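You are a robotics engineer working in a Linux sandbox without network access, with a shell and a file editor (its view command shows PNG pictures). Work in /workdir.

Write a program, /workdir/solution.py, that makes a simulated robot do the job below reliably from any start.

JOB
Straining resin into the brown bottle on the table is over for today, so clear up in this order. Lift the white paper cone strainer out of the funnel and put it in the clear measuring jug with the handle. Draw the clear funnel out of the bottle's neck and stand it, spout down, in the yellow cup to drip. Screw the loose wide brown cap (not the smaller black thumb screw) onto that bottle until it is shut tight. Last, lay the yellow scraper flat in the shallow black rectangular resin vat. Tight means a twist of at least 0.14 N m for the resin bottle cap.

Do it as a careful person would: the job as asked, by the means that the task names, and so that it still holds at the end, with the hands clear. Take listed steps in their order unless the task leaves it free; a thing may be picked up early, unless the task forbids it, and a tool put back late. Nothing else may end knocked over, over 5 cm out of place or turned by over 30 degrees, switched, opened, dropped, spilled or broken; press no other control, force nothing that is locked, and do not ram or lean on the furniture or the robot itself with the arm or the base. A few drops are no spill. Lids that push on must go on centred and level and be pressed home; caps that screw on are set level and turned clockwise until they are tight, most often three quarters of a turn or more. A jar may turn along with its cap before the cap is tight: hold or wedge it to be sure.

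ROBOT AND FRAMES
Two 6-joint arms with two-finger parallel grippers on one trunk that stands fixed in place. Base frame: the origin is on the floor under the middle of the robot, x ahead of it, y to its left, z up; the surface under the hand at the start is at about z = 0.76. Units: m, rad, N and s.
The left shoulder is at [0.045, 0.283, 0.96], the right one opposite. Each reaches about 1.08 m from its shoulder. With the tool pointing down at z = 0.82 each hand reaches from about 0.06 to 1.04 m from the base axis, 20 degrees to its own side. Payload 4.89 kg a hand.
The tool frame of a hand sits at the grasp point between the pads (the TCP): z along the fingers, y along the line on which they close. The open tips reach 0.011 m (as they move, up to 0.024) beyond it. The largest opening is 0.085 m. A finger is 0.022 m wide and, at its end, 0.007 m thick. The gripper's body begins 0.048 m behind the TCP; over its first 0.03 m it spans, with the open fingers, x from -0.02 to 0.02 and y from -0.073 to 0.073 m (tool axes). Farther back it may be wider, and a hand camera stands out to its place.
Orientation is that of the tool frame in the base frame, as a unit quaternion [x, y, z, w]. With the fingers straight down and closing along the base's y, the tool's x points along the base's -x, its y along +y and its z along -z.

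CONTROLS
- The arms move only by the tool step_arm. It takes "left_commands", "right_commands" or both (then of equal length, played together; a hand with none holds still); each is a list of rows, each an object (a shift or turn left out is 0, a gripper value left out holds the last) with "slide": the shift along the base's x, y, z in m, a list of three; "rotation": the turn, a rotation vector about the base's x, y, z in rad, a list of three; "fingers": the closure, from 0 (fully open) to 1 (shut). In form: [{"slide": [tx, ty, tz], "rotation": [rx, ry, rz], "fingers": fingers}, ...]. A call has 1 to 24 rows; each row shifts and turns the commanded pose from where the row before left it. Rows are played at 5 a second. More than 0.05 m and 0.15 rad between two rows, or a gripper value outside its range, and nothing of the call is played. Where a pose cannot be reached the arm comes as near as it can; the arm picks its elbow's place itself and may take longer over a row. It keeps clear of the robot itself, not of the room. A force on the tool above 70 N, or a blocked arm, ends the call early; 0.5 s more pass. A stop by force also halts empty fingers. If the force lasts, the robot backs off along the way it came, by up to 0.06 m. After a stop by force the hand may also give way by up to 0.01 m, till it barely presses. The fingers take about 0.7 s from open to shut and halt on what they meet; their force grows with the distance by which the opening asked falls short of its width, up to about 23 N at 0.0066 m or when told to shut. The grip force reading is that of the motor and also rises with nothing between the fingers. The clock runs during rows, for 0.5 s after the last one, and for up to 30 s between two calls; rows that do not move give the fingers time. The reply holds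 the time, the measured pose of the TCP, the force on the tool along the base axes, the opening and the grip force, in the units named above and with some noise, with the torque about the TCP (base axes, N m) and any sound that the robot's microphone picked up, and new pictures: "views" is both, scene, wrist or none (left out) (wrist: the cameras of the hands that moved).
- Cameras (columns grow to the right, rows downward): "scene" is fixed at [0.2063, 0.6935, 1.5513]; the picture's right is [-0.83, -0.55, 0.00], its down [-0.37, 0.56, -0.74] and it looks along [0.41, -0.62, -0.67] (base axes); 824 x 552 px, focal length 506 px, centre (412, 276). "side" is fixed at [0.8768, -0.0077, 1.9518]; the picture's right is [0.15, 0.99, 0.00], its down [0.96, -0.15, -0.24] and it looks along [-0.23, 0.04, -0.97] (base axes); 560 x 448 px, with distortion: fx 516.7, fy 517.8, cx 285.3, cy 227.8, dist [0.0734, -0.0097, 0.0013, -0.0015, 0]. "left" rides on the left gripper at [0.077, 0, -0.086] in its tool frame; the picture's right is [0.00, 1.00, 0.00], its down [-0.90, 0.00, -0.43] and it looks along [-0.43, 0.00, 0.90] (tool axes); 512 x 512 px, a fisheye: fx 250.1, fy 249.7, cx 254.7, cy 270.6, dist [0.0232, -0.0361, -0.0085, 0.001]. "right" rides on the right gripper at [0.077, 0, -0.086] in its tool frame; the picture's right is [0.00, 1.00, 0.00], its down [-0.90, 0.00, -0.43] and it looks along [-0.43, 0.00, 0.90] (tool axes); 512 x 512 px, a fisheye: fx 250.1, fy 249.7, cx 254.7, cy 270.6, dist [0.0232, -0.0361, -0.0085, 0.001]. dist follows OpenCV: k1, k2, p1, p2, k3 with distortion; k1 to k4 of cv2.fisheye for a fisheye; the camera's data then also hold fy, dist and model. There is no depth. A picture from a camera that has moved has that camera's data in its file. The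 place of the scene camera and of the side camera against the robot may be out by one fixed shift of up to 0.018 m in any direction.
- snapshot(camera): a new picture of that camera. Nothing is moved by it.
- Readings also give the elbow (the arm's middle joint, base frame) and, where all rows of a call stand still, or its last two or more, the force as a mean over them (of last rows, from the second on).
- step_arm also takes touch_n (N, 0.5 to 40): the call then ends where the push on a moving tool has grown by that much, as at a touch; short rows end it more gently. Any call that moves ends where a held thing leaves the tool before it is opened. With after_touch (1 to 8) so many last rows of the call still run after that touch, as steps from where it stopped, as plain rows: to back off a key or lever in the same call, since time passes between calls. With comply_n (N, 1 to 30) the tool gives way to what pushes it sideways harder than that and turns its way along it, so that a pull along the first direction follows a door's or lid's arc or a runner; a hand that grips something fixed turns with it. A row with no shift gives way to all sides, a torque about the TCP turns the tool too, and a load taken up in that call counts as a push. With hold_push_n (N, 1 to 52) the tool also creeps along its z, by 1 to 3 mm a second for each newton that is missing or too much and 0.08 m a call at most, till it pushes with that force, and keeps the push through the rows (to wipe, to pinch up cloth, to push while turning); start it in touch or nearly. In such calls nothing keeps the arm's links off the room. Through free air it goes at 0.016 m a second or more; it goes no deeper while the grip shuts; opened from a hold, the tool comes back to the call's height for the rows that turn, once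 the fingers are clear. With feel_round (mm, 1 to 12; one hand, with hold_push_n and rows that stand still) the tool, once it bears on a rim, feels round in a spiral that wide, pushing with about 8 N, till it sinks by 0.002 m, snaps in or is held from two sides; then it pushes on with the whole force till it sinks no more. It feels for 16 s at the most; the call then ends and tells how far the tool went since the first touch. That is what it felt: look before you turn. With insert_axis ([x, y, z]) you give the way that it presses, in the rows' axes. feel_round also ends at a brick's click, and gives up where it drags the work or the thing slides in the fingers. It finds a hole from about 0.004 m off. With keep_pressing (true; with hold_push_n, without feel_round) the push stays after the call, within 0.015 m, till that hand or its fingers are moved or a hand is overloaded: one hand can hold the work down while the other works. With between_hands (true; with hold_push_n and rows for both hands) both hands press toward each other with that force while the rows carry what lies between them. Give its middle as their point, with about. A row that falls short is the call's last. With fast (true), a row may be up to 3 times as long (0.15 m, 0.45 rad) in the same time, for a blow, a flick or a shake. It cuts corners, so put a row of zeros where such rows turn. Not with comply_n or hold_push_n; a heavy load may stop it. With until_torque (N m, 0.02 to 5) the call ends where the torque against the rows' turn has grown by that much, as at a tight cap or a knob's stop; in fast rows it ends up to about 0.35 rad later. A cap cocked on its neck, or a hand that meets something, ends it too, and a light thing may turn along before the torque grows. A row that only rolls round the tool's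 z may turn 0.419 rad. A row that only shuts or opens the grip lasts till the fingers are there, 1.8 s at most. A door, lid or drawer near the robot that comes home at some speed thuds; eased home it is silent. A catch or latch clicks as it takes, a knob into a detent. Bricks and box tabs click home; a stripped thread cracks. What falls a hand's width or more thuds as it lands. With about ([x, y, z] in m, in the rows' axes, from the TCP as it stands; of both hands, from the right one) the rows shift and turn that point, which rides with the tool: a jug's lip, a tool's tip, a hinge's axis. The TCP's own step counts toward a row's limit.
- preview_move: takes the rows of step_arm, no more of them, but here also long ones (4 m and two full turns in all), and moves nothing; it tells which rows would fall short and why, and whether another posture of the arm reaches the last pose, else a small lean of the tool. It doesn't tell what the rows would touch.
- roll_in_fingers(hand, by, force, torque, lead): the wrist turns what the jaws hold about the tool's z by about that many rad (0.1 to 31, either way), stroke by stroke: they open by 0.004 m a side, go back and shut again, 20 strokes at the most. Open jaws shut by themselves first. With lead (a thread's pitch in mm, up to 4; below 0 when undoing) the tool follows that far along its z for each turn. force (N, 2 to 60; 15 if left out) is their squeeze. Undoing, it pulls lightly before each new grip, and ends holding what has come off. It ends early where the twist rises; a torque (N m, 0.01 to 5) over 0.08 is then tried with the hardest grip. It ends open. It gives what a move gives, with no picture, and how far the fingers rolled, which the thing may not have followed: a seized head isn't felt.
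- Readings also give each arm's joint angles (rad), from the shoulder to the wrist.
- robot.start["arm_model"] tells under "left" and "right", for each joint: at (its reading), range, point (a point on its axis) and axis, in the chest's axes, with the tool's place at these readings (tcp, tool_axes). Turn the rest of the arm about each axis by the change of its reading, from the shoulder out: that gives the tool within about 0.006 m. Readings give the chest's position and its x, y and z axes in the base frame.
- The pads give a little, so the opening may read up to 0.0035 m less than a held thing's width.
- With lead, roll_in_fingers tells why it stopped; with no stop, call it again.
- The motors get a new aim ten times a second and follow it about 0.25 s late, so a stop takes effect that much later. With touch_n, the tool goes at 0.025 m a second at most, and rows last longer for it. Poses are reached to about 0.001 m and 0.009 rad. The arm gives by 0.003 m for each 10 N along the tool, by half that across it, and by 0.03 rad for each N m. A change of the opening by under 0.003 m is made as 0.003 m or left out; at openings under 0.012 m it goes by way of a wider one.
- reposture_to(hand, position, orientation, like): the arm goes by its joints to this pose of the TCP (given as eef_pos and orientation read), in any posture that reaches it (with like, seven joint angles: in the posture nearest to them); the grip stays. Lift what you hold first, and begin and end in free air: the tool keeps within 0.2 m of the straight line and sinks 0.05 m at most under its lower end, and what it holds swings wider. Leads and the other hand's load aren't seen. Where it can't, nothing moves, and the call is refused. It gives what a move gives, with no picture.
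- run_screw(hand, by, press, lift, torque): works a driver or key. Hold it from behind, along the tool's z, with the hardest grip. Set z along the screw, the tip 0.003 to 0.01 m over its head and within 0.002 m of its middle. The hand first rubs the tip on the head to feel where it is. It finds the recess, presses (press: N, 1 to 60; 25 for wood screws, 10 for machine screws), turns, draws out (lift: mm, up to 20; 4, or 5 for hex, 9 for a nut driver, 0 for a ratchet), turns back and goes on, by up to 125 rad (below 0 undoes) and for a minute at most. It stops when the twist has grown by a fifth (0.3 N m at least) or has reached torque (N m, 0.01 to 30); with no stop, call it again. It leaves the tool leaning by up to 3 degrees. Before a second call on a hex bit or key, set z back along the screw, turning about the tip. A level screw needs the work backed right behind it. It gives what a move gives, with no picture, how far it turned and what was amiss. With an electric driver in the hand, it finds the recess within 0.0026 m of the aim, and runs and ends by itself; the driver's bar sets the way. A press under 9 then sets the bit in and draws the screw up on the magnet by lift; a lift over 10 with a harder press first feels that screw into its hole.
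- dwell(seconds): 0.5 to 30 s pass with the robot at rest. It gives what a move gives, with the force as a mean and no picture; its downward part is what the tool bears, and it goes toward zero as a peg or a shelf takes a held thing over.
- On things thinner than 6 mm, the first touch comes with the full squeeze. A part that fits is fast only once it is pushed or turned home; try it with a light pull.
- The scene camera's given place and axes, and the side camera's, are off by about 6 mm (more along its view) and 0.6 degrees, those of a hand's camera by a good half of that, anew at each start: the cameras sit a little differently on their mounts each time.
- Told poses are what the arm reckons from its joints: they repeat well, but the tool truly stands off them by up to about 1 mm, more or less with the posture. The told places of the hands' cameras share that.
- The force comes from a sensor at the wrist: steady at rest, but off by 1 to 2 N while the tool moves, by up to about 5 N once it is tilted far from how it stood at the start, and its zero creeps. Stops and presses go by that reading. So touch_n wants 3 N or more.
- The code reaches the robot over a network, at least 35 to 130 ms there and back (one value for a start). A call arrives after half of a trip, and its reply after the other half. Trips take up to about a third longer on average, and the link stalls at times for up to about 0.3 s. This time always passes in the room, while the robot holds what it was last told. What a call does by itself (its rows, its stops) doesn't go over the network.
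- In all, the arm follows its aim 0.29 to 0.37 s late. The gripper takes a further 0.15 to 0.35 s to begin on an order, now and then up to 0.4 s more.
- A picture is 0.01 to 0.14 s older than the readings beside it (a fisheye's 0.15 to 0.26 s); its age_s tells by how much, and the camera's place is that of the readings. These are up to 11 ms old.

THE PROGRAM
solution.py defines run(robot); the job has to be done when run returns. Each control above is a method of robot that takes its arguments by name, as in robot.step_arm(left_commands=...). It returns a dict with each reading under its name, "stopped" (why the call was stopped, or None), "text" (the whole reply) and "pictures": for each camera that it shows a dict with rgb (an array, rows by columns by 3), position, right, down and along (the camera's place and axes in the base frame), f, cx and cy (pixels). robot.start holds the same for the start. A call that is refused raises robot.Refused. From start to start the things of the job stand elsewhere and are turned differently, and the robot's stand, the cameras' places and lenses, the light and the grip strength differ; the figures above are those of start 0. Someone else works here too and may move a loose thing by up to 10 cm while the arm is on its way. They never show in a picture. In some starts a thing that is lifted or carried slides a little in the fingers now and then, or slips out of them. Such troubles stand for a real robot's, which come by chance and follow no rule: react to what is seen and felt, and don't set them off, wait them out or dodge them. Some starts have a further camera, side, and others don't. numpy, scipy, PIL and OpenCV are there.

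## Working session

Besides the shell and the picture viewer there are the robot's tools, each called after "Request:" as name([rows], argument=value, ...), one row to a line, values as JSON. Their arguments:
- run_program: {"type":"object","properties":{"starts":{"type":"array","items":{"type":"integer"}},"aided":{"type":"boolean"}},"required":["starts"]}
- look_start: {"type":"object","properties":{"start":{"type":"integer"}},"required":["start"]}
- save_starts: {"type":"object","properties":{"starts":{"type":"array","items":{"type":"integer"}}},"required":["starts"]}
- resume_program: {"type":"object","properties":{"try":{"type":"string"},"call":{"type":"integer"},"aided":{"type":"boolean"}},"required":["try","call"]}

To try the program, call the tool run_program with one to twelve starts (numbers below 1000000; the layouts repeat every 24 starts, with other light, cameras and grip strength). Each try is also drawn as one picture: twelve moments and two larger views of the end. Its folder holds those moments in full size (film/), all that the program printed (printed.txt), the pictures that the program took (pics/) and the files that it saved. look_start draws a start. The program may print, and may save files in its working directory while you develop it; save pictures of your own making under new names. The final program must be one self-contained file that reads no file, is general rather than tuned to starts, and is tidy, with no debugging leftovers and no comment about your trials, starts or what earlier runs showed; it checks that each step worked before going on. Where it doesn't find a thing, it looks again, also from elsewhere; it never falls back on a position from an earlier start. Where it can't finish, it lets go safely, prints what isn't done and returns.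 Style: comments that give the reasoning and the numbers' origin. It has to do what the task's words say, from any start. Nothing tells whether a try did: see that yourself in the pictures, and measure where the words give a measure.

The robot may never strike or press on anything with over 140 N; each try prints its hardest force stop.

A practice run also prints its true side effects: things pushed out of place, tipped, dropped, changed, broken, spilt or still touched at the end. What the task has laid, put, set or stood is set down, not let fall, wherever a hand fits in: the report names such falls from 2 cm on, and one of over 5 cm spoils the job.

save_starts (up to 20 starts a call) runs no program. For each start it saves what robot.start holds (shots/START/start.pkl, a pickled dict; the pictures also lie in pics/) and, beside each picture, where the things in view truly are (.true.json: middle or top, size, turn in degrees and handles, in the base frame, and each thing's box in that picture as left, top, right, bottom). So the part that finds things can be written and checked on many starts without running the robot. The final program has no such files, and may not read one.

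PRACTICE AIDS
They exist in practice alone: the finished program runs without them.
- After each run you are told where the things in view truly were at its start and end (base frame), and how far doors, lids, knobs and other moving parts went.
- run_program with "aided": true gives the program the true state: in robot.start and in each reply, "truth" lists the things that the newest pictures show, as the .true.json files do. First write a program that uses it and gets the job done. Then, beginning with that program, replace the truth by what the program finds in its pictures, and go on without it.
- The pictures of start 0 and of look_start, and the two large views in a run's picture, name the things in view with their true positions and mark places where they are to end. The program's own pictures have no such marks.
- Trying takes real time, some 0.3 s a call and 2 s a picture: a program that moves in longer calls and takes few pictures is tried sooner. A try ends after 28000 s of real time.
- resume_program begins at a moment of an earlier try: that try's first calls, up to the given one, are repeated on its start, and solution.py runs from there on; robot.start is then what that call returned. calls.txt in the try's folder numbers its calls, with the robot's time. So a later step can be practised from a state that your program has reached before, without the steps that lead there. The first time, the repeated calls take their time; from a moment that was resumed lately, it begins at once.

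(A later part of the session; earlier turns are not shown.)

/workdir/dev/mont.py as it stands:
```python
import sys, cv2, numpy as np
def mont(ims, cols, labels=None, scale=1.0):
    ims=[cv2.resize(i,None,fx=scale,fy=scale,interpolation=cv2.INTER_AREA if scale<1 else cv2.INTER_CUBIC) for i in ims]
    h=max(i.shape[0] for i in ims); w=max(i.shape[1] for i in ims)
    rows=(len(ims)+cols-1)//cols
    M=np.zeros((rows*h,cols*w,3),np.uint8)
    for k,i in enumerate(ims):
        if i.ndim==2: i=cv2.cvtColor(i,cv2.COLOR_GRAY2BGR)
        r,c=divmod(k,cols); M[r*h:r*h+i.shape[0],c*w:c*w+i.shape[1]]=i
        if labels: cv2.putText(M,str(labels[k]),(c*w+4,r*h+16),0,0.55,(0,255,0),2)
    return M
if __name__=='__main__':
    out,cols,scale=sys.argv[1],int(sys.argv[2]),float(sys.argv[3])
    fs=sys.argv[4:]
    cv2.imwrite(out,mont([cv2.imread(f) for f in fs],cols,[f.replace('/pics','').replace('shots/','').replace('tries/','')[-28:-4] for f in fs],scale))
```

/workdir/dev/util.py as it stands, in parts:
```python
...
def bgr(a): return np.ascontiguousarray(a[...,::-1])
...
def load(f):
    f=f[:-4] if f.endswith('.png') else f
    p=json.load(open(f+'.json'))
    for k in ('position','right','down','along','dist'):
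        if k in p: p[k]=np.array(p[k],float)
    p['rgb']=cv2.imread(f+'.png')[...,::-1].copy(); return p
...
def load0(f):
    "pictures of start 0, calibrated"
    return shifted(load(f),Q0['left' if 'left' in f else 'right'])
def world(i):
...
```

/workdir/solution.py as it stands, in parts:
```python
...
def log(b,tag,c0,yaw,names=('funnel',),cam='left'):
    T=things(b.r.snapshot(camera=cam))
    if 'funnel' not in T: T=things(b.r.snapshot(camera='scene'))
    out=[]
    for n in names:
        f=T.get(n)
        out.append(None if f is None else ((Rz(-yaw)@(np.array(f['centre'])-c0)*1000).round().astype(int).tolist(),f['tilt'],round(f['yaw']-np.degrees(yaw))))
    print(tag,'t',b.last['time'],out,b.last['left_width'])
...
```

View /workdir/out/m1.png

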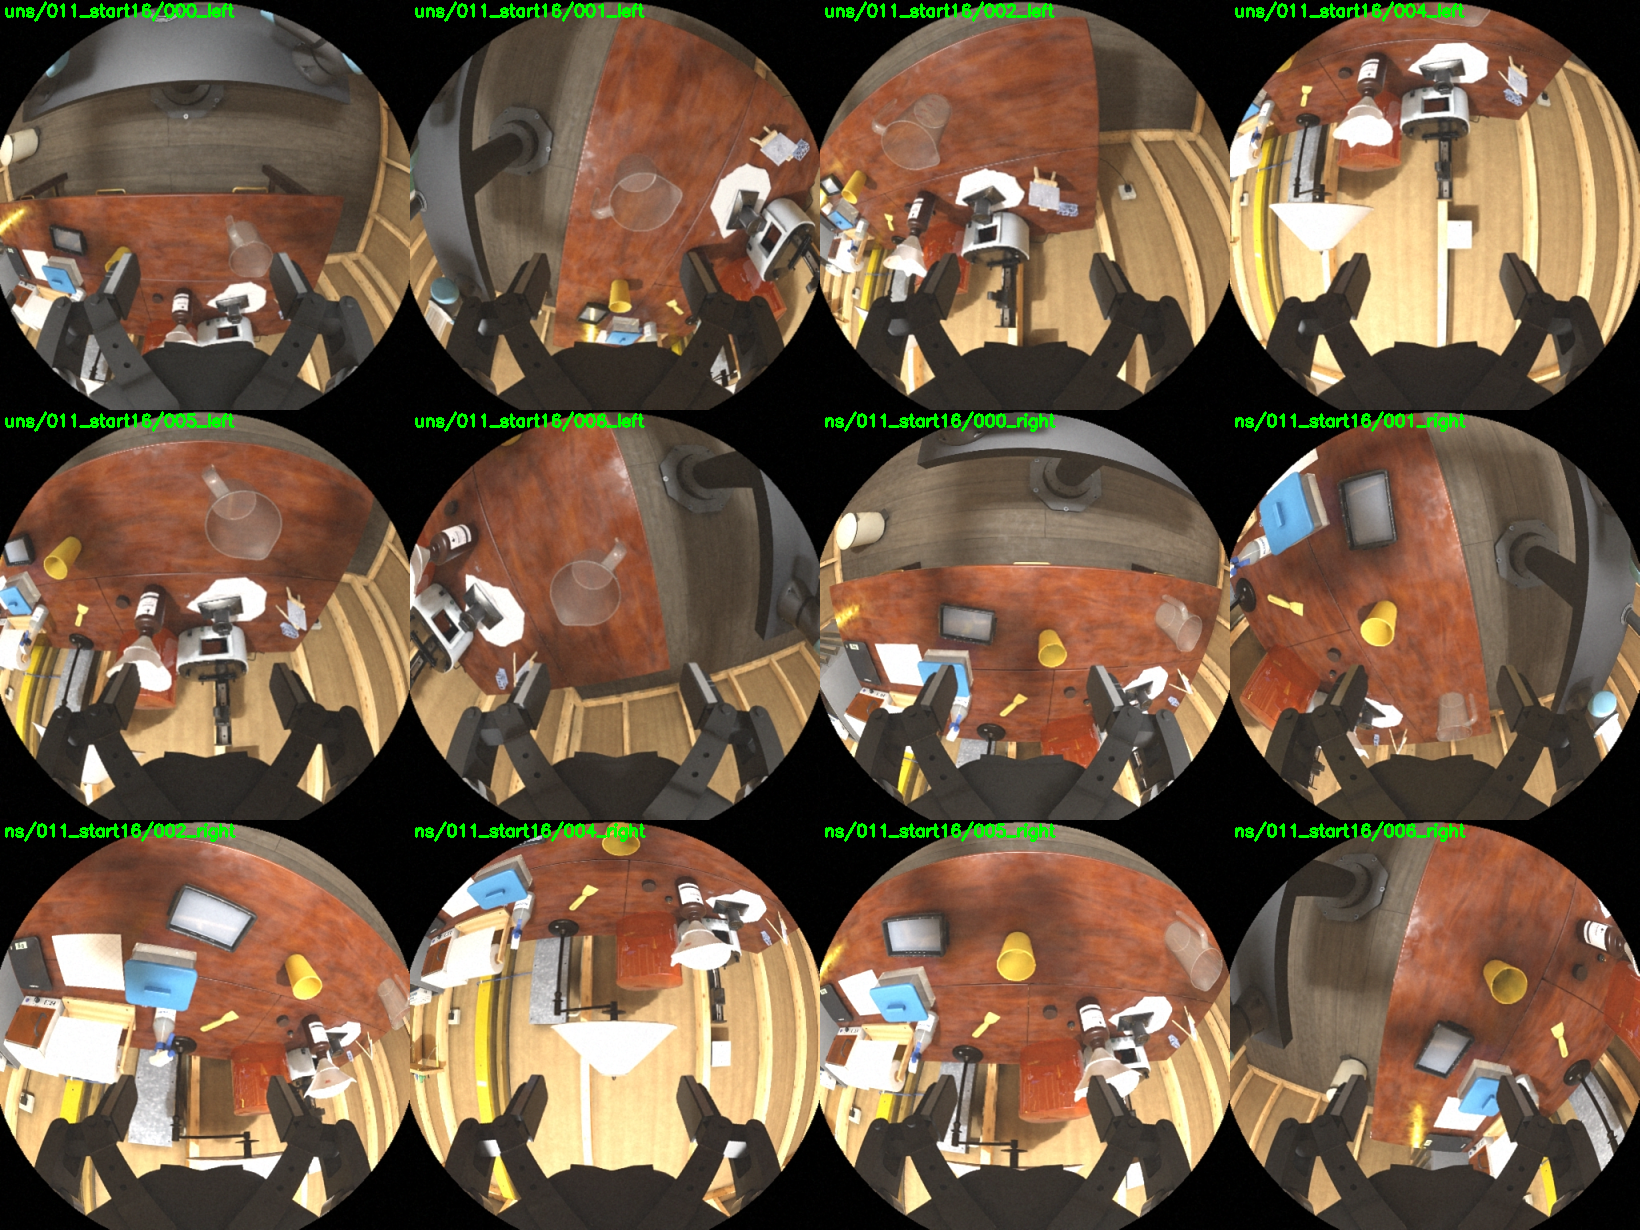

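```bash
mkdir -p /workdir/src && cd /workdir && cat > src/00_head.py <<'EOF'
"""Clear up after straining resin.

Strainer into the jug, funnel into the cup, cap onto the bottle, scraper into the vat.
Everything is found with the two hand cameras; base frame, metres, radians and newtons throughout.
"""
import cv2
import numpy as np
from scipy import ndimage
from scipy.optimize import least_squares
from scipy.spatial.transform import Rotation

TABLE = 0.76                            # height of the table top, as given
WORK_AREA = (0.30, 1.16, -0.72, 0.72)   # x from, to and y from, to: what the two hands can reach of it
UP = np.array([0.0, 0.0, 1.0])
SIDE = {"left": 1, "right": -1}
OTHER = {"left": "right", "right": "left"}


class Trouble(Exception):
    """A step did not work out."""


EOF
cat > src/10_geometry.py <<'EOF'
# ---------------------------------------------------------------------------------------------
# Geometry
# ---------------------------------------------------------------------------------------------

def norm(v):
    return np.linalg.norm(v, axis=-1)


def unit(v):
    return v / (norm(v)[..., None] + 1e-12)


def wrap(angle):
    return (angle + np.pi) % (2 * np.pi) - np.pi


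def heading(angle):
    """Level unit vector(s) at that azimuth."""
    angle = np.asarray(angle, float)
    return np.stack([np.cos(angle), np.sin(angle), 0 * angle], -1)


def azimuth(v):
    return np.arctan2(v[..., 1], v[..., 0])


def turn(rotation_vector):
    return Rotation.from_rotvec(rotation_vector).as_matrix()


def frame(position, axes=np.eye(3)):
    """A 4 x 4 rigid transform."""
    result = np.eye(4)
    result[:3, :3], result[:3, 3] = axes, position
    return result


def standing(x, y, yaw=0.0, z=TABLE):
    return frame([x, y, z], turn(yaw * UP))


def carry(transform, points):
    return points @ transform[:3, :3].T + transform[:3, 3]


def tilt_of(transform):
    return np.arccos(np.clip(transform[2, 2], -1, 1))


def block(xs, ys, zs, count=4):
    """Points that fill a box."""
    return np.stack(np.meshgrid(*(np.linspace(*span, count) for span in (xs, ys, zs))), -1).reshape(-1, 3)


def tip_reach(opening):
    """How far the finger tips stand beyond the TCP: 0.024 shut and 0.011 open, on links 0.057 long."""
    return 0.024 - 0.057 + np.sqrt(0.057 ** 2 - (opening / 2 - 0.006) ** 2)


EOF
cat > src/20_camera.py <<'EOF'
# ---------------------------------------------------------------------------------------------
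# Pictures
# ---------------------------------------------------------------------------------------------

class View:
    """One fisheye picture of a hand's camera, with the place it was taken from."""

    FIELD = np.radians(62)      # the image circle ends 64 degrees off the axis

    def __init__(self, picture, tool, opening, mount):
        self.told_eye = np.array(picture["position"], float)
        self.told_axes = np.array([picture[name] for name in ("right", "down", "along")], float)
        self.focal = np.array([picture["f"], picture.get("fy", picture["f"])], float)
        self.centre = np.array([picture["cx"], picture["cy"]], float)
        self.lens = np.r_[np.array(picture["dist"], float)[3::-1], 1.0]
        self.set_mount(mount)
        # In logarithms, shade and exposure change only the first channel: brightness, redness, yellowness.
        logs = np.log(np.asarray(picture["rgb"], np.float32) + 8)
        colour = np.dstack([logs.mean(2), logs[..., 0] - logs[..., 1], logs[..., 1] - logs[..., 2]])
        self.colour = cv2.GaussianBlur(colour, (0, 0), 0.7)
        self.clear = np.ones(logs.shape[:2], np.uint8)
        tip, half = tip_reach(opening), opening / 2
        self.hide(carry(tool, block((-0.04, 0.04), (-0.046, 0.046), (-0.09, -0.052))))
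        for side in (-1, 1):
            mirror = np.array([1, side, 1])
            pad = block((-0.012, 0.012), (half - 0.001, half + 0.012), (tip - 0.04, tip + 0.001))
            link = np.r_[block((-0.02, 0.02), (half - 0.002, half + 0.03), (tip - 0.06, tip - 0.036)),
                         block((-0.02, 0.02), (0.005, 0.068), (-0.09, -0.06))]
            self.hide(carry(tool, pad * mirror))
            self.hide(carry(tool, link * mirror))

    def set_mount(self, mount):
        """Correct the told place by a shift and a turn (six numbers) in the camera's own axes."""
        self.eye = self.told_eye + mount[:3] @ self.told_axes
        self.axes = turn(mount[3:]).T @ self.told_axes

    def hide(self, points):
        """Leave out the part of the picture that a convex body of these points covers."""
        pixels, off_axis = self.project(points)
        pixels = pixels[off_axis < 1.7]
        if len(pixels) > 2:
            hull = cv2.convexHull(pixels.round().astype(np.int32))
            cv2.fillConvexPoly(self.clear, hull, 0)
            cv2.polylines(self.clear, [hull], True, 0, 7)

    def project(self, points):
        """Pixels of points, and their angles off the camera's axis."""
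        local = (points - self.eye) @ self.axes.T
        radius = np.hypot(local[..., 0], local[..., 1]) + 1e-9
        angle = np.arctan2(radius, local[..., 2])
        bent = angle * np.polyval(self.lens, np.minimum(angle, 1.2) ** 2)
        return local[..., :2] * (bent / radius)[..., None] * self.focal + self.centre, angle

    def on_level(self, pixels, z):
        """Where the rays of pixels meet the level z."""
        flat = (pixels - self.centre) / self.focal
        bent = angle = norm(flat) + 1e-9
        for _ in range(8):
            angle = bent / np.polyval(self.lens, angle ** 2)
        rays = np.c_[flat * (np.sin(angle) / bent)[:, None], np.cos(angle)] @ self.axes
        return self.eye + rays * ((z - self.eye[2]) / rays[:, 2])[:, None]

    def at_pixels(self, pixels, image=None):
        """Colours at a 2-D array of pixels, and whether these show the room."""
        pixels = pixels.astype(np.float32)
        inside = norm((pixels - self.centre) / self.focal) < self.FIELD * np.polyval(self.lens, self.FIELD ** 2)
        shown = cv2.remap(self.clear, pixels, None, cv2.INTER_NEAREST) > 0
        return cv2.remap(self.colour if image is None else image, pixels, None, cv2.INTER_LINEAR), shown & inside

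    def from_above(self, grid, z, image=None):
        """The picture laid onto the level z, and how sharply it shows each cell (0 where it doesn't, 1 at best)."""
        points = grid.coarse + z * UP
        rays = points - self.eye
        pixel_size = norm(rays) / self.focal[0] / np.sqrt(np.maximum(-unit(rays)[..., 2], 1e-6))
        colour, shown = self.at_pixels(grid.refine(self.project(points)[0]), image)
        sharpness = grid.refine(1 / (1 + (pixel_size / 0.002) ** 2))
        return colour, sharpness * cv2.erode(shown.astype(np.uint8), np.ones((5, 5)))


class Grid:
    """A raster over the table; rows run along x and columns along y."""

    COARSE = 4      # projection is smooth, so it is worked out for every fourth cell only

    def __init__(self, area, step):
        self.step, self.origin = step, np.array([area[0], area[2]], float)
        counts = [int((area[k + 1] - area[k]) / step / self.COARSE) + 1 for k in (0, 2)]
        self.shape = (counts[0] * self.COARSE, counts[1] * self.COARSE)
        cells = np.stack(np.meshgrid(*map(np.arange, counts), indexing="ij"), -1)
        self.coarse = np.dstack([self.place((cells + 0.5) * self.COARSE - 0.5), np.zeros(counts)])

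    def place(self, cells):
        return self.origin + np.asarray(cells) * self.step

    def cell(self, places):
        return (np.asarray(places)[..., :2] - self.origin) / self.step

    def refine(self, values):
        return cv2.resize(values.astype(np.float32), self.shape[::-1], interpolation=cv2.INTER_LINEAR)


def table_colour(views):
    """The table fills most of the work area, so its colour is the median there."""
    grid = Grid(WORK_AREA, 0.01)
    laid = [view.from_above(grid, TABLE) for view in views]
    return np.median(np.concatenate([colour[sharpness > 0.4] for colour, sharpness in laid]), 0)


def unlike(colour, table):
    """How far colours are from the table's: under 1 on its grain and in shadows on it."""
    off = colour - table
    return norm(np.stack([np.maximum(off[..., 0], 0) / 0.75, off[..., 1] / 0.17, off[..., 2] / 0.15], -1))


def grain_matches(views, table, reach):
    """Pairs of pixels in two views that show the same bit of the table's grain, within reach cells of 1.5 mm."""
    grid, half = Grid(WORK_AREA, 0.0015), 18
    laid = []
    for view in views:
        colour, sharpness = view.from_above(grid, TABLE)
        bare = (sharpness > 0.3) & (unlike(cv2.GaussianBlur(colour, (0, 0), 1.5), table) < 1.4)
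        grain = cv2.GaussianBlur(colour[..., 0], (0, 0), 1.0) - cv2.GaussianBlur(colour[..., 0], (0, 0), 6)
        laid.append((grain, cv2.blur(bare.astype(np.float32), (2 * half + 13,) * 2, borderType=0) > 0.95))
    matches, far = [], half + reach
    for a, (grain_a, bare_a) in enumerate(laid):
        for b, (grain_b, bare_b) in enumerate(laid[:a]):
            for i, j in np.argwhere((bare_a & bare_b)[far:-far:half, far:-far:half]) * half + far:
                score = cv2.matchTemplate(grain_b[i - far:i + far + 1, j - far:j + far + 1],
                                          grain_a[i - half:i + half + 1, j - half:j + half + 1], cv2.TM_CCOEFF_NORMED)
                u, v = np.unravel_index(score.argmax(), score.shape)
                if score[u, v] < 0.6 or min(u, v) == 0 or max(u, v) == 2 * reach:
                    continue
                # A parabola through the peak gives its place, and how well it is fixed along and across the grain.
                s = score[u - 1:u + 2, v - 1:v + 2]
                mixed = (s[0, 2] + s[2, 0] - s[0, 0] - s[2, 2]) / 4
                bend = np.array([[2 * s[1, 1] - s[0, 1] - s[2, 1], mixed], [mixed, 2 * s[1, 1] - s[1, 0] - s[1, 2]]])
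                if np.linalg.eigvalsh(bend)[0] > 1e-3:
                    shift = np.array([u, v]) - reach + np.linalg.solve(bend, [s[2, 1] - s[0, 1], s[1, 2] - s[1, 0]]) / 2
                    matches.append((a, b, views[a].project(np.r_[grid.place((i, j)), TABLE])[0],
                                    views[b].project(np.r_[grid.place((i, j) + shift), TABLE])[0],
                                    np.linalg.cholesky(bend / (1.05 - s[1, 1])).T))
    return matches


def calibrate(views, table):
    """Find how a camera really sits on its hand: all its pictures must put the table's grain in the same place."""
    mount = np.zeros(6)
    spread = np.r_[[0.004] * 3, [0.008] * 3]    # what is told of the mounts: some 4 mm and half a degree
    for reach in (9, 3):
        matches = grain_matches(views, table, reach)
        if len(matches) < 20:
            break
        first, second, first_pixels, second_pixels, weights = map(np.array, zip(*matches))

        def misfit(trial):
            gaps = np.zeros((len(matches), 3))
            for k, view in enumerate(views):
                view.set_mount(trial)
                gaps[first == k] += view.on_level(first_pixels[first == k], TABLE)
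                gaps[second == k] -= view.on_level(second_pixels[second == k], TABLE)
            return np.r_[np.einsum("nij,nj->ni", weights, gaps[:, :2] * 1000).ravel(), trial / spread]

        mount = least_squares(misfit, mount, loss="soft_l1", f_scale=0.3, x_scale=0.001).x
        for view in views:
            view.set_mount(mount)
    return mount


EOF
cat > dev/build.py <<'EOF'
import glob,sys
src=''.join(open(f).read() for f in sorted(glob.glob('/workdir/src/*.py'))).rstrip('\n')+'\n'
open('/workdir/dev/sol.py','w').write(src)
if len(sys.argv)>1:
    if sys.argv[1]!='final': src+='\n\n'+'\n'.join(open(f).read() for f in sys.argv[1:])
    open('/workdir/solution.py','w').write(src)
EOF
cat > dev/off.py <<'EOF'
"offline helpers on the real program"
import sys,os,time,json,glob,pickle; sys.path.insert(0,'/workdir/dev')
os.system('python /workdir/dev/build.py')
import util as U
from sol import *
import sol
from mont import mont
CAM_AXES=np.array([[0,1,0],[-0.9026,0,-0.4305],[-0.4305,0,0.9026]])
def mkview(f,opening=0.085,mount=np.zeros(6)):
    p=U.load(f); A=np.array([p['right'],p['down'],p['along']]); R=A.T@CAM_AXES
    tool=frame(p['position']-R@np.array([0.077,0,-0.086]),R)
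    v=View(p,tool,opening,mount); v.rgb=p['rgb']; v.tool=tool; v.name=os.path.basename(f)[:-4]; return v
def survey(run):
    V={h:[mkview(f) for f in sorted(glob.glob(f'/workdir/runs/{run}/pics/*_{h}.png'))[:6]] for h in SIDE}
    table=table_colour(V['left']+V['right']); c=f'/workdir/runs/{run}/mount.pkl'
    if os.path.exists(c): M=pickle.load(open(c,'rb'))
    else:
        M={h:calibrate(V[h],table) for h in SIDE}; pickle.dump(M,open(c,'wb'))
    for h in SIDE:
        for v in V[h]: v.set_mount(M[h])
    return V['left']+V['right'],table,M
def masked(v):
    im=U.bgr(v.rgb); c,_=cv2.findContours(1-v.clear,cv2.RETR_LIST,cv2.CHAIN_APPROX_NONE); cv2.drawContours(im,c,-1,(0,255,0)); return im
def g8(a,lo,hi): return (np.clip((a-lo)/(hi-lo),0,1)*255).astype(np.uint8)
def flip(a): return np.ascontiguousarray(a[::-1,::-1])
RUNS=['011_start%d'%k for k in (16,14,7,15,6,2)]
EOF
cat > /tmp/t.py <<'EOF'
exec(open('/workdir/dev/off.py').read())
for r in RUNS:
    t=time.time(); V,table,M=survey(r); print(r,table.round(2),[(np.r_[m[:3]*1000,np.degrees(m[3:])]).round(2).tolist() for m in M.values()],round(time.time()-t,1))
fs=sorted(glob.glob('/workdir/runs/007_start0/pics/*_[lr]*.png')); print([os.path.basename(f)[:-4] for f in fs])
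ims=[masked(V[1]),masked(mkview(sorted(glob.glob('/workdir/runs/010_start0/pics/*_right.png'))[-1],0.043))]
cv2.imwrite('out/m1.png',mont(ims,2))
EOF
python /tmp/t.py
```

```text
011_start16 [4.62 0.44 0.25] [[1.36, -1.05, -1.01, 0.38, -0.02, -0.29], [0.94, -3.24, -1.87, 0.25, 0.36, -0.21]] 2.1
011_start14 [4.62 0.45 0.25] [[-0.75, 0.78, 5.49, 0.43, -0.0, -0.12], [-1.97, 5.84, 1.92, 0.06, 0.02, 0.41]] 2.2
011_start7 [4.65 0.43 0.22] [[-0.53, 3.13, -1.81, 0.12, -0.53, -0.14], [-0.09, 0.7, -4.67, -0.32, -0.01, 0.23]] 2.0
011_start15 [4.64 0.41 0.23] [[0.69, -0.53, 0.16, 0.06, -0.13, 0.22], [0.1, -1.22, -1.76, -0.5, -0.03, -0.42]] 2.6
011_start6 [4.69 0.41 0.21] [[2.8, -2.06, -3.35, 0.11, 0.05, 0.07], [0.91, 0.49, -3.77, -0.0, 0.18, 0.21]] 2.2
011_start2 [4.67 0.49 0.29] [[-0.71, -2.63, 1.22, -0.21, 0.17, 0.05], [-0.74, -1.46, -6.11, 0.18, 0.11, 0.23]] 2.3
['000_left', '000_right', '011_left', '013_left', '025_right', '031_right', '037_right', '042_right', '044_right', '046_right', '049_right', '051_right', '054_right', '056_right', '059_right', '062_right', '067_right', '069_right', '072_right', '075_right', '077_right']Traceback (most recent call last):
  File "/tmp/t.py", line 5, in <module>
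    ims=[masked(V[1]),masked(mkview(sorted(glob.glob('/workdir/runs/010_start0/pics/*_right.png'))[-1],0.043))]
                                    ~~~~~~~~~~~~~~~~~~~~~~~~~~~~~~~~~~~~~~~~~~~~~~~~~~~~~~~~~~~~~~^^^^
IndexError: list index out of range
```

View /workdir/out/m1.png

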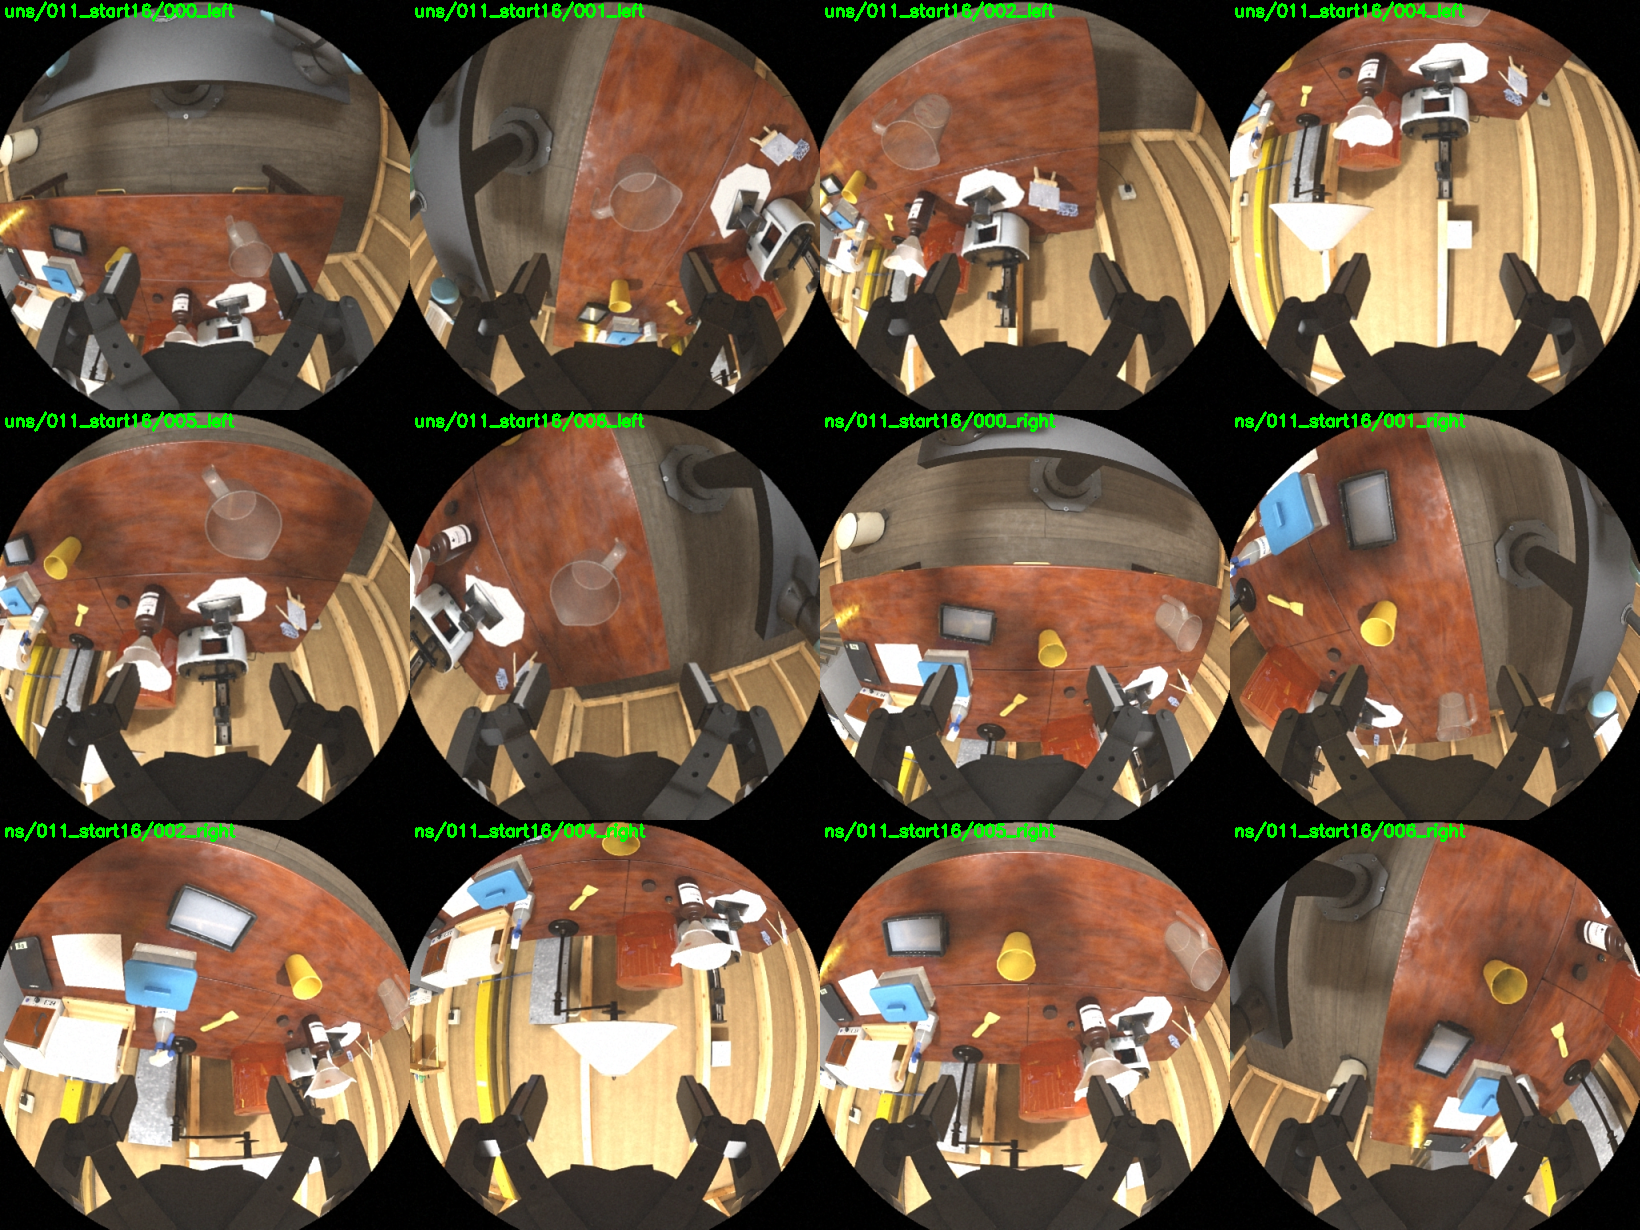

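```bash
cd /workdir; cat > /tmp/t.py <<'EOF'
exec(open('/workdir/dev/off.py').read())
V,table,M=survey(RUNS[0])
P='/workdir/runs/007_start0/pics/'
ims=[masked(V[1]),masked(mkview(P+'077_right.png',0.043)),masked(mkview(P+'013_left.png',0.003))]
cv2.imwrite('out/m1.png',mont(ims,3))
EOF
python /tmp/t.py
```

```text
(no output)
```

View /workdir/out/m1.png

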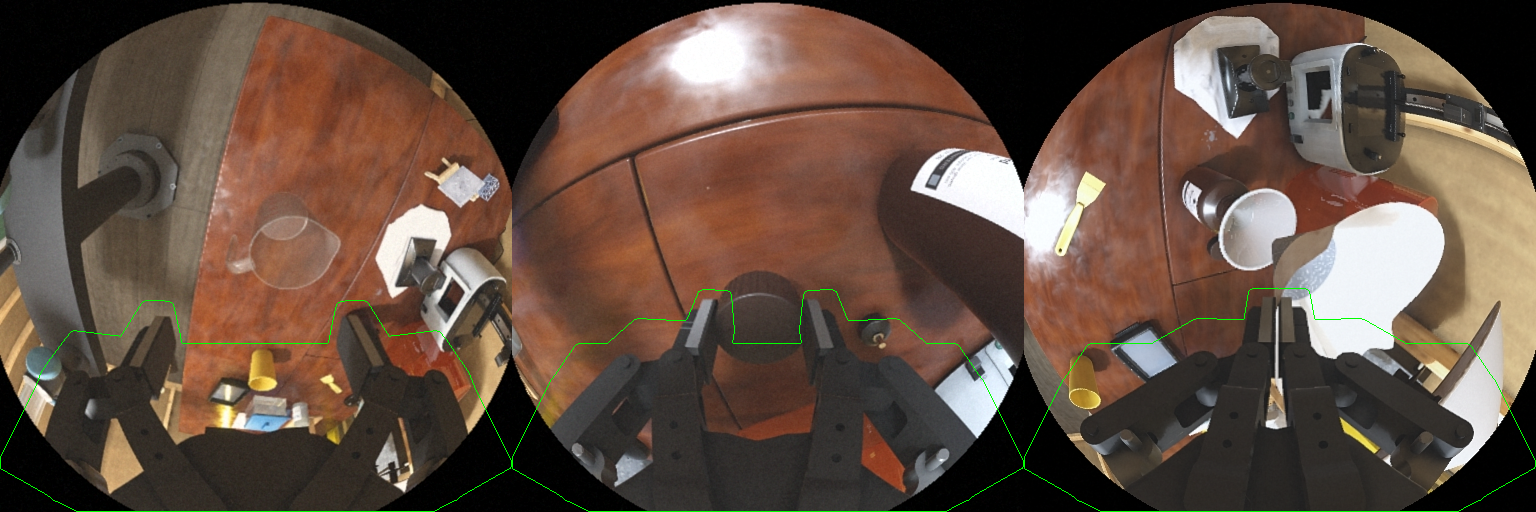

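```bash
cd /workdir; python - <<'EOF'
s=open('src/20_camera.py').read()
a=s.index('        self.hide(carry(tool, block((-0.04'); b=s.index('    def set_mount')
s=s[:a]+'''        self.hide(carry(tool, block((-0.02, 0.02), (-0.035, 0.035), (-0.09, -0.059))))
        for side in (-1, 1):        # each finger: its pad, its two links and its knuckle
            mirror = np.array([1, side, 1])
            pad = block((-0.011, 0.011), (half + 0.001, half + 0.008), (tip - 0.04, tip - 0.002))
            joint = block((-0.014, 0.014), (half + 0.002, half + 0.03), (tip - 0.06, tip - 0.044))
            knuckle = block((-0.018, 0.018), (0.012, 0.068), (-0.09, -0.066))
            self.hide(carry(tool, np.r_[pad, joint[joint[:, 1] < half + 0.015]] * mirror))
            self.hide(carry(tool, np.r_[joint, knuckle] * mirror))

'''+s[b:]
s=s.replace("cv2.polylines(self.clear, [hull], True, 0, 7)","cv2.polylines(self.clear, [hull], True, 0, 5)")
open('src/20_camera.py','w').write(s)
EOF
python /tmp/t.py && cat > /tmp/t2.py <<'EOF'
exec(open('/workdir/dev/off.py').read())
P='/workdir/runs/007_start0/pics/'
W=U.world(0); print(W)
import re
for f in sorted(glob.glob('/workdir/runs/00[34]_start0/pics/*_[lr]*.png')):
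    v=mkview(f); print(f[14:17],v.name,v.eye.round(2),end='; ')
EOF
python /tmp/t2.py
```

```text
{'bottle': array([0.846, 0.03 ]), 'syaw': np.float64(-0.767944870877505), 'jug': array([0.59446805, 0.42357107]), 'jyaw': np.float64(2.111848394913139), 'cup': array([ 0.521, -0.29 ]), 'vat': array([ 0.688, -0.312]), 'vyaw': np.float64(1.8500490071139892), 'scraper': array([0.627, 0.021]), 'cyaw': np.float64(-2.2863813201125716)}
003 000_left [0.43 0.23 1.3 ]; 003 000_right [ 0.5  -0.26  1.27]; 003 001_left [0.43 0.23 1.3 ]; 003 004_right [ 0.51 -0.27  1.18]; 003 008_right [ 0.51 -0.05  1.18]; 003 011_right [ 0.54 -0.2   1.08]; 003 015_right [ 0.62 -0.31  1.01]; 003 018_right [ 0.48 -0.29  1.02]; 003 023_right [0.58 0.02 0.93]; 003 028_right [ 0.6 -0.1  1. ]; 003 031_right [ 0.64 -0.09  0.93]; 003 036_left [0.7  0.09 1.18]; 003 040_left [0.64 0.12 1.1 ]; 003 043_left [0.54 0.43 1.09]; 004 000_left [0.43 0.23 1.3 ]; 004 000_right [ 0.5  -0.26  1.27]; 004 003_left [0.49 0.25 1.18]; 004 007_left [0.53 0.41 1.19]; 004 012_left [0.56 0.11 1.19]; 004 017_right [ 0.49 -0.25  1.18]; 004 021_right [ 0.52 -0.41  1.19]; 004 026_right [ 0.55 -0.11  1.19]; 004 032_right [ 0.5  -0.23  1.19]; 004 036_right [ 0.5  -0.23  1.19]; 004 040_right [ 0.5  -0.23  1.19]; 004 042_left [0.5  0.18 1.24]; 004 045_right [ 0.5  -0.23  1.19]; 004 054_left [0.72 0.08 1.2 ]; 004 060_left [0.68 0.1  1.12]; 004 066_left [0.72 0.22 1.06]; 004 072_left [0.83 0.26 1.09]; 004 078_left [ 0.62 -0.02  1.06]; 004 084_left [ 0.65 -0.01  1.15]; 
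```

View /workdir/out/m1.png

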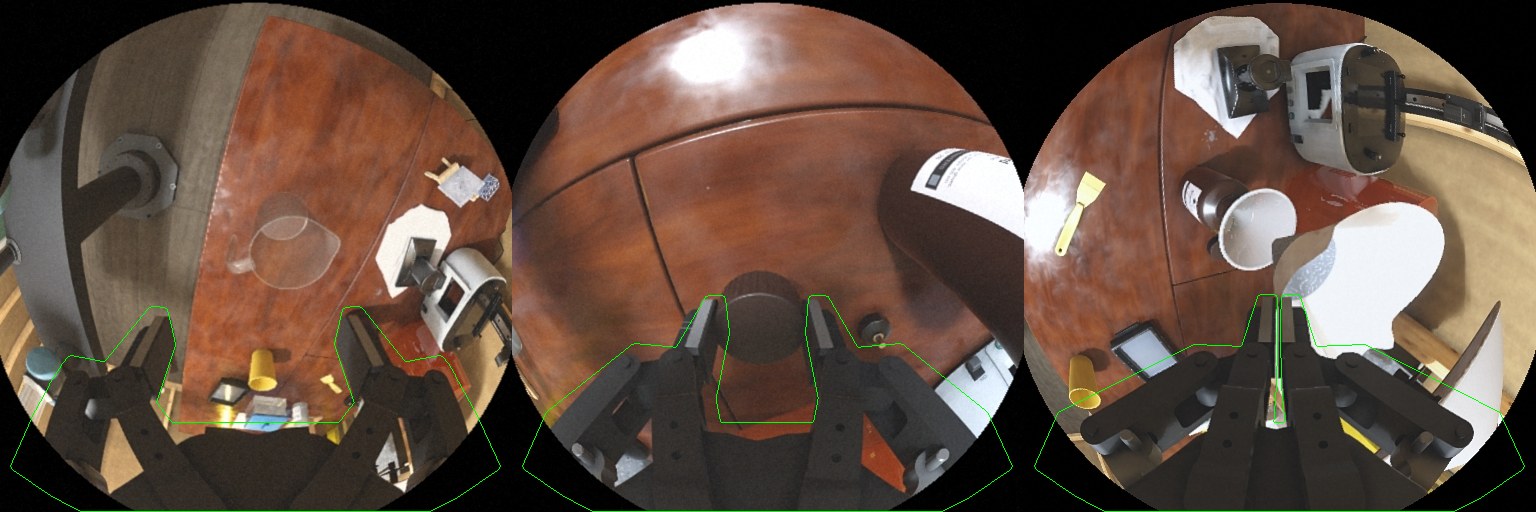

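```bash
cd /workdir; cat > /tmp/t.py <<'EOF'
exec(open('/workdir/dev/off.py').read())
W=U.world(0)
def obj(f,c,yaw,z,L,Wd,res):
    p=U.load0(f); a=np.arange(-L,L,res); b=np.arange(-Wd,Wd,res)
    X=carry(standing(*c,yaw,z),np.stack([*np.meshgrid(a,b),np.zeros((len(b),len(a)))],-1))
    uv=U.project(p,X).astype(np.float32); im=U.bgr(cv2.remap(p['rgb'],uv,None,cv2.INTER_CUBIC))
    for i in np.arange(-0.1,0.101,0.01):
        for j in np.arange(-0.1,0.101,0.01):
            if abs(i)<L and abs(j)<Wd: cv2.circle(im,(int(round((i+L)/res)),int(round((j+Wd)/res))),1,(0,0,255) if abs(i)<1e-6 or abs(j)<1e-6 else (0,255,0),-1)
    return im
P='/workdir/runs/003_start0/pics/'
ims=[obj(P+'023_right',W['scraper'],W['cyaw'],0.765,0.1,0.04,0.0003),obj(P+'031_right',W['scraper'],W['cyaw'],0.765,0.1,0.04,0.0003)]
a=np.hstack(ims)
b=np.hstack([obj(P+'015_right',W['vat'],W['vyaw'],z,0.1,0.07,0.0003) for z in (0.787,0.764)])
cv2.imwrite('out/m1.png',np.vstack([a,b]))
EOF
python /tmp/t.py
```

```text
(no output)
```

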